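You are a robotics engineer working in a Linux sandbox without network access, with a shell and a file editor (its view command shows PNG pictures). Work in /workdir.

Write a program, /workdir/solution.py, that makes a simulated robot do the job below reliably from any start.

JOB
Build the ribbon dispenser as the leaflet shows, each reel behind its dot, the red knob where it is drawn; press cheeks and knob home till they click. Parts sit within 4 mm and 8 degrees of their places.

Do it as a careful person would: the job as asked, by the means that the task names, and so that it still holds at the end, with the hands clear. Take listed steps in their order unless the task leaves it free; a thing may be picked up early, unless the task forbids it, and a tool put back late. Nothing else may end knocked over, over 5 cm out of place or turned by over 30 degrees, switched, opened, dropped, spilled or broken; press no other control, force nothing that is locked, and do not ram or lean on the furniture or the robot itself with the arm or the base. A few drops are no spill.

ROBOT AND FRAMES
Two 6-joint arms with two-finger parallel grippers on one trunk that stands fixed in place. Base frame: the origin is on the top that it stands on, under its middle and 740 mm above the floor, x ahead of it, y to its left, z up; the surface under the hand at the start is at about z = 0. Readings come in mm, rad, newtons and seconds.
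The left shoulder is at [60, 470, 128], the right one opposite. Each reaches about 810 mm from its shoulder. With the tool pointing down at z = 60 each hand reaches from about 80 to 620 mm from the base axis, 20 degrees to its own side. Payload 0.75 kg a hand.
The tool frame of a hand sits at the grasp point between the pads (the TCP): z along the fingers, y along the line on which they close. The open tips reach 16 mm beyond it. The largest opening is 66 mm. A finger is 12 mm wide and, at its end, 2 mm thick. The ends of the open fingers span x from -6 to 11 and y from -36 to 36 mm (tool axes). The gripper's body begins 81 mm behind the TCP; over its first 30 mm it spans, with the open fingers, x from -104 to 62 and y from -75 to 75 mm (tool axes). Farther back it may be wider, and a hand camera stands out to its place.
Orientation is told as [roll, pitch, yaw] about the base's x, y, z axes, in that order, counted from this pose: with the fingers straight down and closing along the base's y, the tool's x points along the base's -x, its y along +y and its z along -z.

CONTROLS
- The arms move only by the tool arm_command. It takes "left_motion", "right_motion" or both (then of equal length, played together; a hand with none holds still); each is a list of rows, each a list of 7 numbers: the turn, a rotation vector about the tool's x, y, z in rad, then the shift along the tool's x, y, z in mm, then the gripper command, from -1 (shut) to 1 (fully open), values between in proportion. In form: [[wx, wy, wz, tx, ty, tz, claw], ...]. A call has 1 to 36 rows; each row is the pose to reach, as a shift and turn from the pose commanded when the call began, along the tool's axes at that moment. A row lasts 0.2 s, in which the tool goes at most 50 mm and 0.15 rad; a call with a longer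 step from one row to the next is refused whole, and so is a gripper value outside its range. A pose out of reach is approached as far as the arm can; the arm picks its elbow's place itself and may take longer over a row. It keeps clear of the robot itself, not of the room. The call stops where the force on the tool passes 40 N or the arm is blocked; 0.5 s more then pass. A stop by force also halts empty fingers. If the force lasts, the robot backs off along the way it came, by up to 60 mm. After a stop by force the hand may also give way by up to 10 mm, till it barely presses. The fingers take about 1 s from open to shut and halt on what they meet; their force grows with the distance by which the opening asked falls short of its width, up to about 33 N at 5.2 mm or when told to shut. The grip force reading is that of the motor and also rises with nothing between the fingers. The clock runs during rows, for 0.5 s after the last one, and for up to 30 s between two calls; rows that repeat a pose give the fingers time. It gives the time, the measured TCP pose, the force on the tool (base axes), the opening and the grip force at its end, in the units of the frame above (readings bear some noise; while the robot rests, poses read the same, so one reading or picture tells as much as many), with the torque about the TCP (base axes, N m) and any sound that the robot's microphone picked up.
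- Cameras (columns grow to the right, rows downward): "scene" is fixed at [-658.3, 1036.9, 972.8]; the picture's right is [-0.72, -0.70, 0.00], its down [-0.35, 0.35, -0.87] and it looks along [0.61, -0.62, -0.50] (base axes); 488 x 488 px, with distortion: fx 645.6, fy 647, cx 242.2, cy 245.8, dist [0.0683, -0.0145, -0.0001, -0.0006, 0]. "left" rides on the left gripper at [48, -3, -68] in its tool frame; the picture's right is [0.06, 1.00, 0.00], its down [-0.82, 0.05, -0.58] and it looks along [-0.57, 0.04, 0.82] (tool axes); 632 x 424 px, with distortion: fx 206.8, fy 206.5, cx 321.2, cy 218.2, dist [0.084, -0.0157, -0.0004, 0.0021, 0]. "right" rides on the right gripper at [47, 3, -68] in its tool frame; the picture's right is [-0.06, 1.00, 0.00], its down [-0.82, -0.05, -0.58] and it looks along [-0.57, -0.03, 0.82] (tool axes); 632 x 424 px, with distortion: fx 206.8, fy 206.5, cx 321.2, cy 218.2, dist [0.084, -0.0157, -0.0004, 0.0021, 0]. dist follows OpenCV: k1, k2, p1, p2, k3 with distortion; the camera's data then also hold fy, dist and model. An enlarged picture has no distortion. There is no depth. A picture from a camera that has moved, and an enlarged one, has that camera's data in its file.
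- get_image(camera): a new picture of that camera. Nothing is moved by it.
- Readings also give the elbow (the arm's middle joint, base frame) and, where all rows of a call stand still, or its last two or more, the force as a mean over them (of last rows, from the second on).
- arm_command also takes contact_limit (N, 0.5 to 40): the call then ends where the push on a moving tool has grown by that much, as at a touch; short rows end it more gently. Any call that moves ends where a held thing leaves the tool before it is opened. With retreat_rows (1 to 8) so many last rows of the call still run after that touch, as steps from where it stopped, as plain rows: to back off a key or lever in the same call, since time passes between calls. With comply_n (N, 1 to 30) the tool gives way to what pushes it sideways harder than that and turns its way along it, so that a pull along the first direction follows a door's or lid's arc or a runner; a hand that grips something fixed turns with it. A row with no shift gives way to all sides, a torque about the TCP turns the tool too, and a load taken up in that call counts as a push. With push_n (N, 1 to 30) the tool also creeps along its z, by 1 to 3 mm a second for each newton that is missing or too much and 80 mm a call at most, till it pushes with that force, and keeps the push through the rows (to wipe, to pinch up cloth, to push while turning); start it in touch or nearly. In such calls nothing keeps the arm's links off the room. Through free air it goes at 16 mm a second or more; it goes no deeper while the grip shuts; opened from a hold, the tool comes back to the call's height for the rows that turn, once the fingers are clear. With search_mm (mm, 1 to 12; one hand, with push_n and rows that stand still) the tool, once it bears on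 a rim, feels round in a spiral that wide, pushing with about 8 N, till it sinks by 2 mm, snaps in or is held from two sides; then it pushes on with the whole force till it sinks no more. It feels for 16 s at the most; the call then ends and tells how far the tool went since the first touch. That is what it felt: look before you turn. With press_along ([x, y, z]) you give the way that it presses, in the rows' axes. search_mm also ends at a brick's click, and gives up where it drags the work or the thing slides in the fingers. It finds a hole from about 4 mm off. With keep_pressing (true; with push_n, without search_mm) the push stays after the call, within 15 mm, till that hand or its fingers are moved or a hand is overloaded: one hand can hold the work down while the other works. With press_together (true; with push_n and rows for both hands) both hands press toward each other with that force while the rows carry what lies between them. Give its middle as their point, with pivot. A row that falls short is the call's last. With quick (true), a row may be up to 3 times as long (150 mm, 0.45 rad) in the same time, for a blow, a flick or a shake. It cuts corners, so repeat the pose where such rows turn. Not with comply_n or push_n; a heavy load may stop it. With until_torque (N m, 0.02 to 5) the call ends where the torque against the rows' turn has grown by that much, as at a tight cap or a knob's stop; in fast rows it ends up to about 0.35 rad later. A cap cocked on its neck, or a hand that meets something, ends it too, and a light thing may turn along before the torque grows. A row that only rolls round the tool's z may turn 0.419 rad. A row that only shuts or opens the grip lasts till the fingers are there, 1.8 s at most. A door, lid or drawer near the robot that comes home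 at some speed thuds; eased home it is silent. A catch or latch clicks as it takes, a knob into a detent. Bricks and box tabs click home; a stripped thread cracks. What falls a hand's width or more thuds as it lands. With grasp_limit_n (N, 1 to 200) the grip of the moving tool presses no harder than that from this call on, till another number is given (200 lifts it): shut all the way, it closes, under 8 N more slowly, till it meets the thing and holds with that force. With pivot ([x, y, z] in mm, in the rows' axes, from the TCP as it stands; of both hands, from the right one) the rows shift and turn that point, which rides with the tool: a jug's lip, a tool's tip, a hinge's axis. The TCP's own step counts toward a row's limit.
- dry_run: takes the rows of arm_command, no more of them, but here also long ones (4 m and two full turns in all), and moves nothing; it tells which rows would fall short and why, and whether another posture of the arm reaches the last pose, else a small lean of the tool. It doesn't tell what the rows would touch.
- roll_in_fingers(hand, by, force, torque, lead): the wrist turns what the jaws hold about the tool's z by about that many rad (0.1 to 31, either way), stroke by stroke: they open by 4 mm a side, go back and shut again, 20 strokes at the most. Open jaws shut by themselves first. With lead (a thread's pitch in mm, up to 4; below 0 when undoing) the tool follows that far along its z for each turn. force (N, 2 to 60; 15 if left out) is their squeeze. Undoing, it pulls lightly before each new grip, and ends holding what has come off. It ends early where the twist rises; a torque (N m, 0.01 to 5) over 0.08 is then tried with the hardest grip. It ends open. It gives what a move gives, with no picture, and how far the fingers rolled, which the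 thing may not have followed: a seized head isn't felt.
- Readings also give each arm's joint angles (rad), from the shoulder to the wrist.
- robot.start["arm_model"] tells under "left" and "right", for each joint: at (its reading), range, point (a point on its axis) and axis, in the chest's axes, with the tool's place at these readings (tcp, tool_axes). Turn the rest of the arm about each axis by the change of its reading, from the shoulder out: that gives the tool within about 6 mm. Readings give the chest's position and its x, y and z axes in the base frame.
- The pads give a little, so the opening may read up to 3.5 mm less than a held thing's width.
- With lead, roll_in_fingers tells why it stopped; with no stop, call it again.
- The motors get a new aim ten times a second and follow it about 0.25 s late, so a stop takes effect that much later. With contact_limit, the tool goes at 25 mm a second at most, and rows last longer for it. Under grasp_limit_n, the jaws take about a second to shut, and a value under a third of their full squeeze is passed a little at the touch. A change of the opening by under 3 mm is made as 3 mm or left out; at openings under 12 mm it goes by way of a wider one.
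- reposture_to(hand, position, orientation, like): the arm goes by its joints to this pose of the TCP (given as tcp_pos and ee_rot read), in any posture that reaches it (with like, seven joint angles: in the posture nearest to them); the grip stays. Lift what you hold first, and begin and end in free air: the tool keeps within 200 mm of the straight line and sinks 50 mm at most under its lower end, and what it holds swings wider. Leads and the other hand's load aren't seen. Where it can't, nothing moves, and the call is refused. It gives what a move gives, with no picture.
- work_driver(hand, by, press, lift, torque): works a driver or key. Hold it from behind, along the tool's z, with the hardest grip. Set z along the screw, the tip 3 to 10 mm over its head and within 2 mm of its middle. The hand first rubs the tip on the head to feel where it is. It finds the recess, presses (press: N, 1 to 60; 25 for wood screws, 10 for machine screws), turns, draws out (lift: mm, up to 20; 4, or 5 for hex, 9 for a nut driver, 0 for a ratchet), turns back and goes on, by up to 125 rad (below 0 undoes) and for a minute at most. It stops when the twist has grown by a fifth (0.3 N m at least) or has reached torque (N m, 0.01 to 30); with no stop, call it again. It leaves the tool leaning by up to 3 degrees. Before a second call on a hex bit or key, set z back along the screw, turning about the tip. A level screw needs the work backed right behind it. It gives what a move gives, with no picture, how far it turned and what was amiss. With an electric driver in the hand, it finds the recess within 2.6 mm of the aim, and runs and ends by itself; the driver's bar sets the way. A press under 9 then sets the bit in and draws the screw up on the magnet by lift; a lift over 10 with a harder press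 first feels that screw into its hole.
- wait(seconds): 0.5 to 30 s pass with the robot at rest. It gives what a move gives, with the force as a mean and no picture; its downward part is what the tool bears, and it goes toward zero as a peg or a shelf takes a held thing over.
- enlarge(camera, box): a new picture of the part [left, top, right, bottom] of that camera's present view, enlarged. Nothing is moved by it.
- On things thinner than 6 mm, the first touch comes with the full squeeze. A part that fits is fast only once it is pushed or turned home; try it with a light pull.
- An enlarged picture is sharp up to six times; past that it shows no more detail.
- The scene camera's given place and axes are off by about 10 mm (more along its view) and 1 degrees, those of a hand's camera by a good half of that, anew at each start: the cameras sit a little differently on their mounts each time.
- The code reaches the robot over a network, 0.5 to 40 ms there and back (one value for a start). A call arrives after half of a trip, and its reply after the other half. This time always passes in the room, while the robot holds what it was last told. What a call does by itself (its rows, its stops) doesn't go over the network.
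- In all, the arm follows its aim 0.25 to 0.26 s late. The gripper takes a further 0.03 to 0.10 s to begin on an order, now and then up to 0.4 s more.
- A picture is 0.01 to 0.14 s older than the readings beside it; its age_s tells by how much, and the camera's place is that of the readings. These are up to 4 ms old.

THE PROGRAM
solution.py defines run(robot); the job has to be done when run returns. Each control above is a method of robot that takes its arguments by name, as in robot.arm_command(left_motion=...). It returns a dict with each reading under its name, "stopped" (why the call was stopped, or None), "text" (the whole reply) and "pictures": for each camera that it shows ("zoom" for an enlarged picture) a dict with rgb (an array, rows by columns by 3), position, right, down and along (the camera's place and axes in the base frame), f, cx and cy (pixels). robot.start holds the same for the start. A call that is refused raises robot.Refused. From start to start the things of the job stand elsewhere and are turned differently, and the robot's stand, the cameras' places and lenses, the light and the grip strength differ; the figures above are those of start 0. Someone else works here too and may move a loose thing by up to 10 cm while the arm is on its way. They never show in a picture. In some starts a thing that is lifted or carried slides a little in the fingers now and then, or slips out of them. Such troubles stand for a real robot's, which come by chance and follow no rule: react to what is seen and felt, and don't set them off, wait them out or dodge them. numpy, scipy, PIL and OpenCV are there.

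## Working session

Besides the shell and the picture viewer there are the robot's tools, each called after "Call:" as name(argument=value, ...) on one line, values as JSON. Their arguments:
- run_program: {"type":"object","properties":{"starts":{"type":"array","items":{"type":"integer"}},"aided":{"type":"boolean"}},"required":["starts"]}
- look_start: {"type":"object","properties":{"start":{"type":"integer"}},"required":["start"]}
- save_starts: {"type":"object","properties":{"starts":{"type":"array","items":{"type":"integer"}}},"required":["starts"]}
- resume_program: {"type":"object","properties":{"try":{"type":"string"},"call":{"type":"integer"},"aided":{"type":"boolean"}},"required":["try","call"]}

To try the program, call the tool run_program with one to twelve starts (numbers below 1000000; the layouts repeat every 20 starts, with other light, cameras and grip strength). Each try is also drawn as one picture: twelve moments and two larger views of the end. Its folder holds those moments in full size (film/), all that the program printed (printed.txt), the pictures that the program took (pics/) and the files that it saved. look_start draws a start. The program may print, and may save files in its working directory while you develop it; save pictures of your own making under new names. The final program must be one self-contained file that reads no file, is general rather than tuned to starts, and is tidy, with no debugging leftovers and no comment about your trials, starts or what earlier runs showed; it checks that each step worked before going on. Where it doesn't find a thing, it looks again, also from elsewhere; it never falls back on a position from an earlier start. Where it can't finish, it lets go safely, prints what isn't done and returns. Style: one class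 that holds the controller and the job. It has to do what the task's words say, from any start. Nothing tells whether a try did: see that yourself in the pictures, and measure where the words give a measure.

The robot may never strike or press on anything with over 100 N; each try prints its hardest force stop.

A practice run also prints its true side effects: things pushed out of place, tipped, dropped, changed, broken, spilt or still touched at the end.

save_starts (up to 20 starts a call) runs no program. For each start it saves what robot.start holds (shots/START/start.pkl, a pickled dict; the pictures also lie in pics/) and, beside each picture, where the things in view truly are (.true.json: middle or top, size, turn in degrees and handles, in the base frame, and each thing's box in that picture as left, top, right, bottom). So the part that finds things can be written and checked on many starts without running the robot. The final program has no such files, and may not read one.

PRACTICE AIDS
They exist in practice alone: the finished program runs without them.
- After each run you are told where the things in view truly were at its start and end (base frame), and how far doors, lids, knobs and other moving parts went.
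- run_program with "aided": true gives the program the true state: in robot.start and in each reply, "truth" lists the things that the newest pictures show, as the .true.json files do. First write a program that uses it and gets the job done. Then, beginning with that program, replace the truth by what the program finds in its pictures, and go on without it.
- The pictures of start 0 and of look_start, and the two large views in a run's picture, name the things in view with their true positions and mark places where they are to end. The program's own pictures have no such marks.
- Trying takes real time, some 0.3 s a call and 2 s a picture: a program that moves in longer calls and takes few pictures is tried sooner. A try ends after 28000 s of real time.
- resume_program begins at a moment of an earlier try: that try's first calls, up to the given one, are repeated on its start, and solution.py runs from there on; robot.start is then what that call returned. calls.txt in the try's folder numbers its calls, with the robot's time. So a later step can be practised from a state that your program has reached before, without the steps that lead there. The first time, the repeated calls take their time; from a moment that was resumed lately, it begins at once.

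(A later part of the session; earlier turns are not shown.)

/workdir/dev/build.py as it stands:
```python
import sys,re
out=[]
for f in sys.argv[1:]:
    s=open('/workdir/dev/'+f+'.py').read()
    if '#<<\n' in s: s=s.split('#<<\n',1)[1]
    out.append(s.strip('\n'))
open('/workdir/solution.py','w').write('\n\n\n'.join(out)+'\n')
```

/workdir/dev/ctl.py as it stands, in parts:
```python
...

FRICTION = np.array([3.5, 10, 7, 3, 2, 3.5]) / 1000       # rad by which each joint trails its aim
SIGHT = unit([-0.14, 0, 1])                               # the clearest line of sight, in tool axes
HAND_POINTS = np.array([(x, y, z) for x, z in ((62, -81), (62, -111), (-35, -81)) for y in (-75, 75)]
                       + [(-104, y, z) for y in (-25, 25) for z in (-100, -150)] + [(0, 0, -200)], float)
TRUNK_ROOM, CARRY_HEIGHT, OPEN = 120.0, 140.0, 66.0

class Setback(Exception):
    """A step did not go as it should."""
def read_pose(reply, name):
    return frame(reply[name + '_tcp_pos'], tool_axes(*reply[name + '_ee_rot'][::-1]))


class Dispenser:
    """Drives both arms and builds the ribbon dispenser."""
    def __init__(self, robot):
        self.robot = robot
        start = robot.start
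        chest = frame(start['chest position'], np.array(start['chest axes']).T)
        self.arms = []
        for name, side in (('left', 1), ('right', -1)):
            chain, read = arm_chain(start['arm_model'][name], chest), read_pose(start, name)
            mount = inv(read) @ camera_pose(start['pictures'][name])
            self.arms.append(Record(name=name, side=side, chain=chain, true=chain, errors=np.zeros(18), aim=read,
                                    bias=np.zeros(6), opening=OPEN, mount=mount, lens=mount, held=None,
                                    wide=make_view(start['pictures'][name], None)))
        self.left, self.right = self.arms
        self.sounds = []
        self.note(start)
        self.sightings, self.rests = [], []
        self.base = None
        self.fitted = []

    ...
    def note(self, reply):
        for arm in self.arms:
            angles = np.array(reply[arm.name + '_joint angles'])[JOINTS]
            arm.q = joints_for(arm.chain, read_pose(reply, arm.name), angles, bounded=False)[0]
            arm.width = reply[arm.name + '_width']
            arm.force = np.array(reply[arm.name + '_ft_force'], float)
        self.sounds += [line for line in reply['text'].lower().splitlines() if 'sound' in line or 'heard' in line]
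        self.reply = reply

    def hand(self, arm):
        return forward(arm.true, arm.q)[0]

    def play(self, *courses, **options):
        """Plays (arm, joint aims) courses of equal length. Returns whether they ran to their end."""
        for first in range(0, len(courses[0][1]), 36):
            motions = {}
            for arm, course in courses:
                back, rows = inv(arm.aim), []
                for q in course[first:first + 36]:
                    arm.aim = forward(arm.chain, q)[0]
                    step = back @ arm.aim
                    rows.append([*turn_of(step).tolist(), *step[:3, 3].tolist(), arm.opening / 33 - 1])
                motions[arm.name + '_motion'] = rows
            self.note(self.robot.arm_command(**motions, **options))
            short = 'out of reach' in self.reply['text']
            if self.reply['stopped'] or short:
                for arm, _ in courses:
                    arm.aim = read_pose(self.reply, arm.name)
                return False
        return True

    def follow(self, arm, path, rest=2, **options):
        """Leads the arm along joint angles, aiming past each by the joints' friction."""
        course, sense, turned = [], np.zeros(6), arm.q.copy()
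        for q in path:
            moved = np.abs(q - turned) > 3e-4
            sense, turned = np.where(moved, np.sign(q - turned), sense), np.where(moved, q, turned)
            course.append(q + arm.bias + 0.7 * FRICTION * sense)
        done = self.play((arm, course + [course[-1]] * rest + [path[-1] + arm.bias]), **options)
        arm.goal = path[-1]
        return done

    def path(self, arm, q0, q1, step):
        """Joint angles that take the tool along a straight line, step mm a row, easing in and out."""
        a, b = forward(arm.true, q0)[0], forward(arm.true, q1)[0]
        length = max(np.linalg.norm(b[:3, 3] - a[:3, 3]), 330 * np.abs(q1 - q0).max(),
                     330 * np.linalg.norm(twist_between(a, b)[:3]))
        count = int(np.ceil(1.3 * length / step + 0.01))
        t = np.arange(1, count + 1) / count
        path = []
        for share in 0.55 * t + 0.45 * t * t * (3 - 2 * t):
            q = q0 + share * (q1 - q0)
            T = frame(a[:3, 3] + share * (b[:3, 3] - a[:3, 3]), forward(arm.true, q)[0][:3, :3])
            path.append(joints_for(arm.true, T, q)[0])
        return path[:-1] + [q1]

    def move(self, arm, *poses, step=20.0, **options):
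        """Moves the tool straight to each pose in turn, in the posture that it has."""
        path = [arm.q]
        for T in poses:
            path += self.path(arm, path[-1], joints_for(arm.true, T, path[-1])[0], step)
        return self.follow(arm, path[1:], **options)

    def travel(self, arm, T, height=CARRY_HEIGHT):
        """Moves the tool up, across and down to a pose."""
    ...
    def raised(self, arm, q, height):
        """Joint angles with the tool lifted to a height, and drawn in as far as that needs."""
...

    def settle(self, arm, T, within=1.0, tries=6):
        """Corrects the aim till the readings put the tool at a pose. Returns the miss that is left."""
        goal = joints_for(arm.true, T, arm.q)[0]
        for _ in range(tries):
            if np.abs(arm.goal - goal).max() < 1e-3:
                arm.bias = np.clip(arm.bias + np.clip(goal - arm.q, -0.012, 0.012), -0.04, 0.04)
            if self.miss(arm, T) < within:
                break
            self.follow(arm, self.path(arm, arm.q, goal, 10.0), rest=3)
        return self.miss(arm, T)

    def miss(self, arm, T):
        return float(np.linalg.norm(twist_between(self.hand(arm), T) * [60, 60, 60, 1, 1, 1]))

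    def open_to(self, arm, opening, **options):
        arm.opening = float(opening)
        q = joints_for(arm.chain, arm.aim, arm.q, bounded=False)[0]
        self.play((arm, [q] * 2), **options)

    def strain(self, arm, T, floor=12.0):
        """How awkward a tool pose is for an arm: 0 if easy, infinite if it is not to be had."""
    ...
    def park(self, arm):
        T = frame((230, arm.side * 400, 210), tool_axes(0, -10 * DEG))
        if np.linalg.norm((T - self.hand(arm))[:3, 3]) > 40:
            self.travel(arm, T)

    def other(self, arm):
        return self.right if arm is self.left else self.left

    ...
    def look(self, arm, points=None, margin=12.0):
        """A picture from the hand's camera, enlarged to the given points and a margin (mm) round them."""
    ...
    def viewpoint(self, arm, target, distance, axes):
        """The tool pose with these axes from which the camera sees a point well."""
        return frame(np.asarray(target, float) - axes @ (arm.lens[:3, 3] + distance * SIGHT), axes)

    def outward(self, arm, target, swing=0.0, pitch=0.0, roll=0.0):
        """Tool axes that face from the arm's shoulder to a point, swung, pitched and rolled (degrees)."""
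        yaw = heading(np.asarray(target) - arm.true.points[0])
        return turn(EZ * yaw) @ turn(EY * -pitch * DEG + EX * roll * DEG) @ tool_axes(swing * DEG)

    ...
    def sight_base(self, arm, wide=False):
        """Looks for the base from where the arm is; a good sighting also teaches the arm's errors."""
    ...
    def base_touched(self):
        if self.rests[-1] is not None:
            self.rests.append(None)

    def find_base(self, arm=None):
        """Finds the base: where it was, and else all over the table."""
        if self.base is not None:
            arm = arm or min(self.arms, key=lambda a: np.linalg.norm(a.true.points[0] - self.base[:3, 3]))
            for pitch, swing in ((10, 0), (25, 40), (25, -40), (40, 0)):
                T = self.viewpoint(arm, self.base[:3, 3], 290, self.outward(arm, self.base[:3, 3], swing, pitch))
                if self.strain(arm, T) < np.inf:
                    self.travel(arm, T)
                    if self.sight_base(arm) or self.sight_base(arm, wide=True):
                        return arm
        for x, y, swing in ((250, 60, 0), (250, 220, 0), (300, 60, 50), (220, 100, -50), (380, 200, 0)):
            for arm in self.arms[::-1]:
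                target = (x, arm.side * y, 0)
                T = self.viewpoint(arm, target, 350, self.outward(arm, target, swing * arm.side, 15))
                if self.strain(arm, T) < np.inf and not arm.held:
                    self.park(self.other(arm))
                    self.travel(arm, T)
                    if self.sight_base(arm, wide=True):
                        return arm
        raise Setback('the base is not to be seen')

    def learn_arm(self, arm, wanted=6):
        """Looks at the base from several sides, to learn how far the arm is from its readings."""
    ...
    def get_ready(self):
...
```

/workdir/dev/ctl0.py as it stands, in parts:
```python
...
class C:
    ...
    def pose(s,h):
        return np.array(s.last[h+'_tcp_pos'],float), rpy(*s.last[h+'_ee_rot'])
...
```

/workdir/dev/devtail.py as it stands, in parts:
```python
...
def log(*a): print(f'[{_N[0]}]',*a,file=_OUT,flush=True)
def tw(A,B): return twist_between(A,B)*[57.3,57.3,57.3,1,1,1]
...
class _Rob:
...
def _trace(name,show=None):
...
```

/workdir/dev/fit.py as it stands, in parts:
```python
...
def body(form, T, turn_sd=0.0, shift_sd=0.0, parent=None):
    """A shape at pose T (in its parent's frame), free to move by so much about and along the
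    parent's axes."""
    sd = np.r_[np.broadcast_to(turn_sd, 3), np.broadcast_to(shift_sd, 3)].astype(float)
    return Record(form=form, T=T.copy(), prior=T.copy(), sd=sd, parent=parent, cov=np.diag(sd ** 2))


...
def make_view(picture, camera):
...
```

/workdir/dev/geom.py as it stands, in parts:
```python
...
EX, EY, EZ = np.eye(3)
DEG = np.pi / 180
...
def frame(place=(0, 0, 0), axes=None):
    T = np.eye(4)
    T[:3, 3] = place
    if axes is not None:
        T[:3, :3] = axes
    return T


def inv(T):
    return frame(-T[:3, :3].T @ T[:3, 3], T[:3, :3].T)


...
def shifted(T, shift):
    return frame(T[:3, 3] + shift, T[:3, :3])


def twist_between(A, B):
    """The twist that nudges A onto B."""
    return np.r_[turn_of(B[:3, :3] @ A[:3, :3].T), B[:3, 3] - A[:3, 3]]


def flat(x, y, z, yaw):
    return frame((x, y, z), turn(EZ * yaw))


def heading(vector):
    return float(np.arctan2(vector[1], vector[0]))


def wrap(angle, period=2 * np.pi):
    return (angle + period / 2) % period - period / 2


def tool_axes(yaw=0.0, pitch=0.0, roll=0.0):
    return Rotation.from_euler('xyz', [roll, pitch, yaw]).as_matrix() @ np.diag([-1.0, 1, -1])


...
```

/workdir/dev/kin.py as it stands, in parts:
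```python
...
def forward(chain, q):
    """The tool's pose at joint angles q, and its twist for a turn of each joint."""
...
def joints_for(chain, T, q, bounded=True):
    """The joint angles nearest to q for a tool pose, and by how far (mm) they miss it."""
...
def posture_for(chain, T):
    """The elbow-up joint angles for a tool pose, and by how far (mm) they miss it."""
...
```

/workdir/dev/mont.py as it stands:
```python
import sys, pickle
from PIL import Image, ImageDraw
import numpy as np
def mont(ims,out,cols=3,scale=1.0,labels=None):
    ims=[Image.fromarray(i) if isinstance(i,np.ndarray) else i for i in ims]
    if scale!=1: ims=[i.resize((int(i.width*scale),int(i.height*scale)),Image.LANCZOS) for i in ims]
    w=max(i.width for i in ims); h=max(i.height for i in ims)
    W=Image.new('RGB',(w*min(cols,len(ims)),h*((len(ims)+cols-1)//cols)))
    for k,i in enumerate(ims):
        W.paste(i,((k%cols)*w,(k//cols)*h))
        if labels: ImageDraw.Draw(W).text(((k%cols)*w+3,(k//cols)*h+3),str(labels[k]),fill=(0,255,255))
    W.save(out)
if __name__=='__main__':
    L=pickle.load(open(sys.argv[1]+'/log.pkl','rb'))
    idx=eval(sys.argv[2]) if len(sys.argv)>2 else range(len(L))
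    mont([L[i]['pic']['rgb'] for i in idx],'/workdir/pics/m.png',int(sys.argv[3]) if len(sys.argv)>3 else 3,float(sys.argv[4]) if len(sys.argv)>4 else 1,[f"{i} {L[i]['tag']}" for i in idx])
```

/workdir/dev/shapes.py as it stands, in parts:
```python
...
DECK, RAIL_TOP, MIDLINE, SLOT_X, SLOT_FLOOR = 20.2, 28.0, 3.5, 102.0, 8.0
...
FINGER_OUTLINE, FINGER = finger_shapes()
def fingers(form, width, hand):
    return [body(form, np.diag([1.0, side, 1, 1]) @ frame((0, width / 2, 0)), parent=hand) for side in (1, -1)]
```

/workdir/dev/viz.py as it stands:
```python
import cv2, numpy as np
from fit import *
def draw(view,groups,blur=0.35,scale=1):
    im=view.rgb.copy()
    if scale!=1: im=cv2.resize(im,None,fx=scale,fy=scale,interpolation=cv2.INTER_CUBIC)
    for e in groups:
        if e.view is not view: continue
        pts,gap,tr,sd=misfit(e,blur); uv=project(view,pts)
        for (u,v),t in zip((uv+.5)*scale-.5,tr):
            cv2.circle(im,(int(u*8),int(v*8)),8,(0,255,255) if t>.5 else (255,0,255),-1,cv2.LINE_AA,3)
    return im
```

```bash
cd /workdir; python3 - <<'E'
import re
s=open('dev/ctl.py').read()
s=s.replace("FRICTION = np.array([3.5, 10, 7, 3, 2, 3.5]) / 1000       # rad by which each joint trails its aim\n","")
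old=s[s.index("    def follow("):s.index("    def path(")]
new='''    def follow(self, arm, path, rest=2, **options):
        """Leads the arm along joint angles, aiming past each by most of the joints' friction."""
        reach = np.linalg.norm((forward(arm.true, path[-1])[0][:3, 3] - arm.true.points[0])[:2])
        friction = np.array([3.0, 0.02 * reach, 5.0, 0.5, 0.0, 3.5]) / 1000
        course, sense, turned = [], np.zeros(6), arm.q.copy()
        for q in path:
            moved = np.abs(q - turned) > 8e-4
            sense, turned = np.where(moved, np.sign(q - turned), sense), np.where(moved, q, turned)
            course.append(q + arm.bias + friction * sense)
        arm.goal = path[-1]
        return self.play((arm, course + [course[-1]] * rest + [path[-1] + arm.bias]), **options)

'''
s=s.replace(old,new)
old=s[s.index("    def settle("):s.index("    def miss(")]
new='''    def settle(self, arm, T, within=1.2, tries=6):
        """Corrects the aim till the readings put the tool at a pose. Returns the miss that is left."""
        goal = joints_for(arm.true, T, arm.q)[0]
        for _ in range(tries):
            if np.abs(arm.goal - goal).max() < 1e-3:
                arm.bias = np.clip(arm.bias + 0.6 * np.clip(goal - arm.q, -0.015, 0.015), -0.04, 0.04)
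            if self.miss(arm, T) < within:
                break
            self.follow(arm, self.path(arm, arm.q, goal, 10.0))
        return self.miss(arm, T)

'''
s=s.replace(old,new)
s=s.replace("""        self.sounds += [line for line in reply['text'].lower().splitlines() if 'sound' in line or 'heard' in line]\n""","""        self.clicks += 'click' in reply['text'].lower()\n""").replace("self.sounds = []","self.clicks = 0")
s=s.replace("""            if self.reply['stopped'] or short:
                for arm, _ in courses:
                    arm.aim = read_pose(self.reply, arm.name)
                return False""","""            if self.reply['stopped'] or short:
                for arm, _ in courses:
                    arm.aim = read_pose(self.reply, arm.name)
                return False""")
s+='''
    # ------------------------------------------------------------ the base

    def shift_base(self, goal):
        """Carries the base, by its rails, to a pose on the table."""
        for _ in range(6):
            arm = self.find_base()
            if np.linalg.norm(twist_between(self.base, goal) * [0, 0, 150, 1, 1, 0]) < 12:
                return
            level = flat(*self.base[:2, 3], 0, heading(self.base[:3, 0]))
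            halfway = flat(TURNING_X, np.clip(level[1, 3], -20, 20), 0, heading(goal[:3, 0]))
            plans = [(2 * (end is halfway) + max(self.strain(arm, shifted(T @ grasp, 15 * EZ)) for T in (level, end)),
                      arm, grasp, end) for arm in self.arms for end in (goal, halfway)
                     for grasp in (frame((0, MIDLINE, DECK + 17.5), tool_axes(yaw)) for yaw in (0, np.pi))]
            cost, arm, grasp, end = min(plans, key=lambda plan: plan[0])
            if cost == np.inf:
                raise Setback('the base is out of reach')
            self.learn_arm(arm)
            self.carry_base(arm, grasp, end)
        raise Setback('the base could not be put in its place')

    def carry_base(self, arm, grasp, end):
        self.open_to(arm, OPEN)
        before = self.base
        self.travel(arm, self.hover(arm, self.base @ grasp, 70))
        if not self.sight_base(arm) or np.linalg.norm((self.base - before)[:3, 3]) > 15:
            return
        grip = self.base @ grasp
        self.move(arm, shifted(grip, 14 * EZ))
        self.settle(arm, shifted(grip, 14 * EZ))
        self.move(arm, grip, step=8)
        self.settle(arm, grip, 1.5, 2)
        self.base_touched()
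        self.open_to(arm, 0)
        if 48 < arm.width < 57:
            lifted, above = shifted(grip, 16 * EZ), shifted(end @ grasp, 16 * EZ)
            first, last = joints_for(arm.true, lifted, arm.q)[0], posture_for(arm.true, above)[0]
            stops = [first, last]
            if abs(wrap(heading(end[:3, 0]) - heading(self.base[:3, 0]))) > 12 * DEG:
                stops[1:1] = [joints_for(arm.true, shifted(T, (TURNING_X - T[0, 3]) * EX), q)[0]
                              for T, q in ((lifted, first), (above, last))]
            path = [arm.q]
            for q in stops:
                path += self.path(arm, path[-1], q, 20)
            self.follow(arm, path[1:])
            self.settle(arm, above, 2)
            self.move(arm, end @ grasp, step=5)
            self.base = self.hand(arm) @ inv(grasp)
        self.open_to(arm, OPEN)
        self.move(arm, self.hover(arm, self.hand(arm), 70))

    def hover(self, arm, T, height):
        """A pose so much above T, drawn in as far as the arm needs."""
        q = self.raised(arm, posture_for(arm.true, T)[0], T[2, 3] + height)
        return forward(arm.true, q)[0]
'''
s=s.replace("TRUNK_ROOM, CARRY_HEIGHT, OPEN = 120.0, 140.0, 66.0","TRUNK_ROOM, CARRY_HEIGHT, OPEN, TURNING_X = 120.0, 140.0, 66.0, 212.0")
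s=s.replace("""            for pitch, swing in ((10, 0), (25, 40), (25, -40), (40, 0)):
""","""            if np.linalg.norm((self.hand(arm) - self.base)[:2, 3]) < 150 and self.sight_base(arm):
                return arm
            self.park(self.other(arm))
            for pitch, swing in ((10, 0), (25, 40), (25, -40), (40, 0)):
""")
s=s.replace("key=lambda a: np.linalg.norm(a.true.points[0] - self.base[:3, 3]))","key=lambda a: np.linalg.norm((self.hand(a) - self.base)[:2, 3]))")
open('dev/ctl.py','w').write(s)
E
cat >> dev/devtail.py <<'E'
_trace('settle',lambda s,r,arm,T,*a:f'{r:.2f} {tw(T,s.hand(arm))}')
_trace('open_to',lambda s,r,arm,*a:f'{a} -> {arm.width} grip {s.reply[arm.name+"_grip_force"]}')
for _n in('shift_base','carry_base','find_base','learn_arm'): _trace(_n)
E
cat > dev/e4.py <<'E'
#<<
def run(robot):
    j=Dispenser(_Rob(robot))
    try:
        j.get_ready()
        j.shift_base(flat(235,-20,0,-90*DEG))
        for arm in j.arms: j.learn_arm(arm)
        for arm,P in((j.left,(430,130,10)),(j.right,(420,-210,10))):
            j.park(j.other(arm))
            for d,ax in((330,tool_axes(0,-15*DEG)),(300,j.outward(arm,P,0,25))):
                T=j.viewpoint(arm,P,d,ax); log('survey',j.strain(arm,T))
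                if j.strain(arm,T)<np.inf:
                    j.travel(arm,T); j.look(arm); j.look(arm,[np.add(P,(a,b,0)) for a in(-80,80) for b in(-220,220)],0)
        j.park(j.right)
    except Exception: log(_tb.format_exc()); print('FAILED')
E
python3 dev/build.py geom kin fit shapes find ctl devtail e4
```

```text
(no output)
```

Call:
run_program(starts=[5,17,19,4])

```text
start 5: the program ran to its end; ended at 185 s after 72 calls; force stops 0; side effects: none; picture: runs/010_start5/film.png
truly, at the start (base frame, mm): dispenser base middle [224.0, -116.0, 14.0], turned 92.0 degrees; satin reel middle [421.0, -168.0, 36.0], turned 180.0 degrees; satin reel middle [421.0, -56.0, 36.0], turned 180.0 degrees; satin reel middle [421.0, -224.0, 36.0], turned 180.0 degrees; satin reel middle [421.0, -112.0, 36.0], turned 180.0 degrees; dispenser rod middle [384.0, 191.0, 27.0], turned 0.0 degrees; end cheek middle [463.0, 170.0, 39.0], turned -90.0 degrees; end cheek middle [463.0, 95.0, 39.0], turned -90.0 degrees; rod knob middle [482.0, 346.0, 14.0], turned -82.0 degrees; reel rack middle [420.0, -140.0, 8.0], turned -90.0 degrees; parts board middle [430.0, 190.0, 14.0], turned -90.0 degrees; dispenser leaflet middle [628.0, -19.0, 133.0], turned -88.0 degrees
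truly, at the end (base frame, mm): dispenser base middle [236.0, -14.0, 14.0], turned -90.0 degrees; satin reel middle [421.0, -168.0, 36.0], turned 180.0 degrees; satin reel middle [421.0, -56.0, 36.0], turned 180.0 degrees; satin reel middle [421.0, -224.0, 36.0], turned 180.0 degrees; satin reel middle [421.0, -112.0, 36.0], turned 180.0 degrees; dispenser rod middle [384.0, 191.0, 27.0], turned 0.0 degrees; end cheek middle [463.0, 170.0, 39.0], turned -90.0 degrees; end cheek middle [463.0, 95.0, 39.0], turned -90.0 degrees; rod knob middle [482.0, 346.0, 14.0], turned -82.0 degrees; teal t-shirt middle [331.0, 573.0, 36.0], its own corners (two of the hem, then the upper outer ends) [[335.0, 494.0, 5.0], [327.0, 566.0, 5.0], [429.0, 622.0, 5.0], [254.0, 518.0, 5.0]], the middle of its top edge [354.0, 657.0, 9.0], 20% lying open; washing tub middle [340.0, 570.0, 35.0], turned 0.0 degrees; checked napkin middle [309.0, -584.0, 20.0], its own corners [[237.0, -535.0, 1.0], [278.0, -643.0, 1.0], [277.0, -620.0, 38.0], [365.0, -463.0, 3.0]], 22% lying open; parts board middle [430.0, 190.0, 14.0], turned -90.0 degrees; reel rack middle [420.0, -140.0, 8.0], turned -90.0 degrees

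start 17: the program ran to its end; ended at 202 s after 83 calls; force stops 0; side effects: none; picture: runs/010_start17/film.png
truly, at the start (base frame, mm): dispenser base middle [285.0, -221.0, 14.0], turned 92.0 degrees; satin reel middle [421.0, -268.0, 36.0], turned 180.0 degrees; satin reel middle [421.0, -156.0, 36.0], turned 180.0 degrees; satin reel middle [421.0, -324.0, 36.0], turned 180.0 degrees; satin reel middle [421.0, -212.0, 36.0], turned 180.0 degrees; dispenser rod middle [384.0, 91.0, 27.0], turned 0.0 degrees; end cheek middle [463.0, 70.0, 39.0], turned -90.0 degrees; end cheek middle [463.0, -5.0, 39.0], turned -90.0 degrees; parts board middle [430.0, 90.0, 14.0], turned -90.0 degrees; reel rack middle [420.0, -240.0, 8.0], turned -90.0 degrees; dispenser leaflet middle [620.0, -75.0, 133.0], turned -90.0 degrees
truly, at the end (base frame, mm): dispenser base middle [243.0, -19.0, 14.0], turned -91.0 degrees; satin reel middle [421.0, -268.0, 36.0], turned 180.0 degrees; satin reel middle [421.0, -156.0, 36.0], turned 180.0 degrees; satin reel middle [421.0, -324.0, 36.0], turned 180.0 degrees; satin reel middle [421.0, -212.0, 36.0], turned 180.0 degrees; dispenser rod middle [384.0, 91.0, 27.0], turned 0.0 degrees; end cheek middle [463.0, 70.0, 39.0], turned -90.0 degrees; end cheek middle [463.0, -5.0, 39.0], turned -90.0 degrees; rod knob middle [463.0, 155.0, 19.0], turned 90.0 degrees; teal t-shirt middle [331.0, 473.0, 36.0], its own corners (two of the hem, then the upper outer ends) [[335.0, 394.0, 5.0], [327.0, 466.0, 5.0], [429.0, 522.0, 5.0], [254.0, 418.0, 5.0]], the middle of its top edge [354.0, 557.0, 9.0], 20% lying open; washing tub middle [340.0, 470.0, 35.0], turned 0.0 degrees; reel rack middle [420.0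, -240.0, 8.0], turned -90.0 degrees; checked napkin middle [309.0, -684.0, 20.0], its own corners [[237.0, -635.0, 1.0], [278.0, -743.0, 1.0], [277.0, -720.0, 38.0], [365.0, -563.0, 3.0]], 22% lying open; parts board middle [430.0, 90.0, 14.0], turned -90.0 degrees

start 19: the program ran to its end; ended at 214 s after 85 calls; force stops 0; side effects: none; picture: runs/010_start19/film.png
truly, at the start (base frame, mm): dispenser base middle [235.0, -258.0, 14.0], turned 2.0 degrees; satin reel middle [421.0, -318.0, 36.0], turned -180.0 degrees; satin reel middle [421.0, -206.0, 36.0], turned -180.0 degrees; satin reel middle [421.0, -374.0, 36.0], turned -180.0 degrees; satin reel middle [421.0, -262.0, 36.0], turned -180.0 degrees; dispenser rod middle [374.0, 33.0, 27.0], turned 0.0 degrees; end cheek middle [453.0, 12.0, 39.0], turned -90.0 degrees; end cheek middle [453.0, -63.0, 39.0], turned -90.0 degrees; rod knob middle [471.0, 135.0, 19.0], turned -29.0 degrees; teal t-shirt middle [330.0, 423.0, 36.0], its own corners (two of the hem, then the upper outer ends) [[335.0, 344.0, 5.0], [327.0, 416.0, 5.0], [429.0, 472.0, 5.0], [254.0, 368.0, 5.0]], the middle of its top edge [354.0, 507.0, 9.0], 20% lying open; washing tub middle [340.0, 420.0, 35.0], turned 0.0 degrees; reel rack middle [420.0, -290.0, 8.0], turned -90.0 degrees; checked napkin middle [309.0, -733.0, 20.0], its own corners [[237.0, -684.0, 1.0], [278.0, -793.0, 1.0], [277.0, -769.0, 38.0], [365.0, -613.0, 3.0]], 22% lying open; dispenser leaflet middle [624.0, -152.0, 133.0], turned -88.0 degrees
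truly, at the end (base frame, mm): dispenser base middle [231.0, -24.0, 14.0], turned -90.0 degrees; satin reel middle [421.0, -318.0, 36.0], turned -180.0 degrees; satin reel middle [421.0, -206.0, 36.0], turned -180.0 degrees; satin reel middle [421.0, -374.0, 36.0], turned -180.0 degrees; satin reel middle [421.0, -262.0, 36.0], turned -180.0 degrees; dispenser rod middle [374.0, 33.0, 27.0], turned 0.0 degrees; end cheek middle [453.0, 12.0, 39.0], turned -90.0 degrees; end cheek middle [453.0, -63.0, 39.0], turned -90.0 degrees; rod knob middle [471.0, 135.0, 19.0], turned -29.0 degrees; teal t-shirt middle [330.0, 423.0, 36.0], its own corners (two of the hem, then the upper outer ends) [[335.0, 344.0, 5.0], [327.0, 416.0, 5.0], [429.0, 472.0, 5.0], [254.0, 368.0, 5.0]], the middle of its top edge [354.0, 507.0, 9.0], 20% lying open; washing tub middle [340.0, 420.0, 35.0], turned 0.0 degrees; reel rack middle [420.0, -290.0, 8.0], turned -90.0 degrees; checked napkin middle [309.0, -733.0, 20.0], its own corners [[237.0, -684.0, 1.0], [278.0, -793.0, 1.0], [277.0, -769.0, 38.0], [365.0, -613.0, 3.0]], 22% lying open

start 4: the program ran to its end; ended at 174 s after 74 calls; force stops 0; side effects: none; picture: runs/010_start4/film.png
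truly, at the start (base frame, mm): dispenser base middle [217.0, 68.0, 14.0], turned -109.0 degrees; satin reel middle [421.0, -218.0, 36.0], turned -180.0 degrees; satin reel middle [421.0, -106.0, 36.0], turned -180.0 degrees; satin reel middle [421.0, -274.0, 36.0], turned -180.0 degrees; satin reel middle [421.0, -162.0, 36.0], turned -180.0 degrees; dispenser rod middle [387.0, 132.0, 27.0], turned 3.0 degrees; end cheek middle [467.0, 115.0, 39.0], turned -87.0 degrees; end cheek middle [471.0, 40.0, 39.0], turned -87.0 degrees; rod knob middle [463.0, 200.0, 19.0], turned 93.0 degrees; reel rack middle [420.0, -190.0, 8.0], turned -90.0 degrees; parts board middle [433.0, 134.0, 14.0], turned -87.0 degrees; dispenser leaflet middle [629.0, -41.0, 133.0], turned -89.0 degrees; teal t-shirt middle [330.0, 523.0, 36.0], its own corners (two of the hem, then the upper outer ends) [[335.0, 444.0, 5.0], [327.0, 516.0, 5.0], [429.0, 572.0, 5.0], [254.0, 468.0, 5.0]], the middle of its top edge [353.0, 607.0, 9.0], 20% lying open; washing tub middle [340.0, 520.0, 35.0], turned 0.0 degrees
truly, at the end (base frame, mm): dispenser base middle [236.0, -18.0, 14.0], turned -90.0 degrees; satin reel middle [421.0, -218.0, 36.0], turned -180.0 degrees; satin reel middle [421.0, -106.0, 36.0], turned -180.0 degrees; satin reel middle [421.0, -274.0, 36.0], turned -180.0 degrees; satin reel middle [421.0, -162.0, 36.0], turned -180.0 degrees; dispenser rod middle [387.0, 132.0, 27.0], turned 3.0 degrees; end cheek middle [467.0, 115.0, 39.0], turned -87.0 degrees; end cheek middle [471.0, 40.0, 39.0], turned -87.0 degrees; rod knob middle [463.0, 200.0, 19.0], turned 93.0 degrees; teal t-shirt middle [330.0, 523.0, 36.0], its own corners (two of the hem, then the upper outer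 ends) [[335.0, 444.0, 5.0], [327.0, 516.0, 5.0], [429.0, 572.0, 5.0], [254.0, 468.0, 5.0]], the middle of its top edge [353.0, 607.0, 9.0], 20% lying open; washing tub middle [340.0, 520.0, 35.0], turned 0.0 degrees; checked napkin middle [309.0, -633.0, 20.0], its own corners [[237.0, -584.0, 1.0], [278.0, -693.0, 1.0], [277.0, -669.0, 38.0], [365.0, -513.0, 3.0]], 22% lying open; reel rack middle [420.0, -190.0, 8.0], turned -90.0 degrees; parts board middle [433.0, 134.0, 14.0], turned -87.0 degrees
```

```bash
cd /workdir; cut -c1-200 runs/010_start17/out.txt | grep -v ' fit '; for s in 5 19 4; do grep -E 'locate_lens|False|!!|survey|>>' runs/010_start$s/out.txt | cut -c1-200; grep sight_base runs/010_start$s/out.txt | tail -1; done
cat > dev/dv.py <<'E'
import sys; sys.path.insert(0,'/workdir/dev')
import pickle,glob,json,time
from ctl import *
from mont import mont
from viz import draw
np.set_printoptions(precision=2,suppress=True,linewidth=220)
def load(p):
    d=pickle.load(open(p,'rb')); hand=body(None,d['hand'])
    v=make_view(dict(rgb=d['rgb'],f=d['f'][0],fy=d['f'][1],cx=d['centre'][0]+.5,cy=d['centre'][1]+.5,dist=d['dist']),body(None,d['lens'],parent=hand))
    v.hand=hand; v.fingers=fingers(FINGER,d['width'],hand); v.d=d; return v
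E
python3 - <<'E'
import sys; sys.path.insert(0,'/workdir/dev')
from dv import *
ims=[];lab=[]
for s in(5,17,19):
    fs=[f for f in sorted(glob.glob(f'/workdir/runs/010_start{s}/v*.pkl')) if pickle.load(open(f,'rb'))['who']=='run']
    for f in (fs[0],fs[1],fs[3],fs[-3]): ims.append(load(f).rgb); lab.append(f[-22:])
mont(ims,'/workdir/pics/m.png',4,.75,lab)
E
```

```text
[4] < locate_lens left True [-0.11 -0.23  0.2   8.13 -0.98 -6.84]
[6] < locate_lens right True [-0.06  0.07  0.21 -2.79 -1.08  5.88]
[6] > find_base 
[9] < sight_base right False 
[12] < sight_base left False 
[15] < sight_base right True (279.5,-214.6,0.1) z[0. 0. 1.] yaw 88.8 rest 1 misfit 0.0 off [-0.    0.15  0.28  2.77 -0.61  0.72]
[15] > learn_arm right
[17] < sight_base right True (275.8,-214.7,-0.3) z[-0. -0.  1.] yaw 92.0 rest 1 misfit 1.9 off [ 0.01 -0.36  0.61  2.95 -0.1  -2.07]
[19] < sight_base right True (276.6,-215.2,-0.2) z[ 0.01 -0.    1.  ] yaw 92.1 rest 1 misfit 1.3 off [ 0.01 -0.75  0.99  2.69 -0.46 -2.12]
[21] < sight_base right True (278.5,-216.8,-0.2) z[ 0. -0.  1.] yaw 92.5 rest 1 misfit 1.3 off [ 0.02 -0.48  0.64  2.48 -0.26 -2.48]
[24] < sight_base right True (279.8,-216.6,-0.6) z[ 0. -0.  1.] yaw 92.4 rest 1 misfit 3.9 off [ 0.01 -0.11  0.43  2.43 -0.25 -2.39]
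[26] < sight_base right True (279.3,-216.6,-0.0) z[-0.  0.  1.] yaw 92.5 rest 1 misfit 0.4 off [ 0.02 -0.1   0.39  2.43 -0.2  -2.54]
[26] > shift_base 
[26] > find_base 
[27] < sight_base right True (279.4,-216.6,-0.0) z[-0.  0.  1.] yaw 92.5 rest 1 misfit 0.3 off [ 0.02 -0.09  0.37  2.43 -0.18 -2.57]
[27] > learn_arm right
[27] > carry_base right
[28] < open_to right (66.0,) -> 66.0 grip 0.1
[30] < sight_base right True (279.3,-216.7,0.1) z[-0. -0.  1.] yaw 92.6 rest 1 misfit 1.4 off [ 0.02 -0.02  0.27  2.43 -0.11 -2.64]
[37] < settle right 0.91 [ 0.19 -0.02 -0.08  0.09  0.86  0.18]
[39] < settle right 1.30 [ 0.04 -0.08  0.12  0.69  0.6   0.91]
[40] < open_to right (0,) -> 53.9 grip 32.7
[49] < settle right 3.40 [-0.4   0.13  0.02  0.26 -0.4  -3.33]
[51] < open_to right (66.0,) -> 65.7 grip 0.0
[52] > find_base 
[53] < sight_base right True (235.2,-14.8,0.1) z[ 0. -0.  1.] yaw -90.6 rest 2 misfit 1.1 off [ 0.01  0.16  0.19  2.44 -0.1  -2.56]
[53] > learn_arm left
[56] < sight_base left True (236.2,-16.6,0.1) z[-0. -0.  1.] yaw -90.7 rest 2 misfit 0.3 off [-0.66 -0.84  0.63  2.24  1.71 -4.24]
[58] < sight_base left True (238.5,-17.9,0.1) z[-0. -0.  1.] yaw -91.1 rest 2 misfit 0.6 off [-1.01 -0.57  0.33  2.54  1.76 -4.97]
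[61] < sight_base left True (238.1,-17.7,-0.2) z[0. 0. 1.] yaw -91.0 rest 2 misfit 0.2 off [-1.   -0.48  0.2   2.58  1.85 -4.89]
[63] < sight_base left True (237.5,-17.2,0.3) z[ 0. -0.  1.] yaw -90.9 rest 2 misfit 1.5 off [-0.87 -0.6   0.33  2.45  1.83 -4.68]
[65] < sight_base left True (237.1,-18.0,-0.5) z[0. 0. 1.] yaw -90.9 rest 2 misfit 1.5 off [-0.88 -0.45  0.2   2.56  1.8  -4.66]
[68] < sight_base left True (237.2,-17.6,0.2) z[ 0. -0.  1.] yaw -90.8 rest 2 misfit 2.1 off [-0.83 -0.4   0.14  2.56  1.81 -4.55]
[68] > learn_arm right
[69] survey 0.0
[72] survey 0.0
[76] survey 0.0
[79] survey 0.0
[4]    fit 1 locate_lens FINGER_OUTLINE 0.97/61 FINGER_OUTLINE 1.00/56
[4] < locate_lens left True [-0.43 -0.27 -0.28  2.01  4.41 -0.22]
[6]    fit 2 locate_lens FINGER_OUTLINE 1.00/61 FINGER_OUTLINE 1.00/58
[6] < locate_lens right True [ 0.55 -0.1   0.04  3.7   2.65  1.46]
[58] survey 0.0
[61] survey 0.0
[65] survey 0.0
[68] survey 0.0
[57] < sight_base left True (235.8,-14.3,0.3) z[ 0. -0.  1.] yaw -90.2 rest 2 misfit 1.3 off [ 1.52  0.08  0.12 -3.6  -1.19 -3.32]
[4]    fit 1 locate_lens FINGER_OUTLINE 1.00/59 FINGER_OUTLINE 1.00/52
[4] < locate_lens left True [-0.52 -0.16 -0.27 -5.31  4.52  4.5 ]
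[6]    fit 2 locate_lens FINGER_OUTLINE 0.98/57 FINGER_OUTLINE 1.00/61
[6] < locate_lens right True [ 0.22 -0.14  0.35  2.36 -2.94  1.21]
[9] < sight_base right False 
[12] < sight_base left False 
[15] < sight_base right False 
[18] < sight_base left False 
[71] survey 0.0
[74] survey 0.0
[78] survey 0.0
[81] survey 0.0
[70] < sight_base left True (233.2,-23.8,0.1) z[ 0. -0.  1.] yaw -89.5 rest 2 misfit 0.8 off [ 0.5   0.04  0.3  -1.73 -0.53  0.02]
[4]    fit 1 locate_lens FINGER_OUTLINE 1.00/55 FINGER_OUTLINE 1.00/61
[4] < locate_lens left True [ 0.13  0.12 -0.59  0.93 -5.13  0.2 ]
[6]    fit 2 locate_lens FINGER_OUTLINE 0.98/61 FINGER_OUTLINE 1.00/57
[6] < locate_lens right True [-0.16 -0.13  0.26  4.37  3.53  2.3 ]
[60] survey 0.0
[63] survey 0.0
[67] survey 0.0
[70] survey 0.0
[59] < sight_base left True (236.5,-18.9,0.2) z[0. 0. 1.] yaw -89.9 rest 2 misfit 0.6 off [ 0.13 -0.24  0.01  0.65 -0.6   2.25]
```

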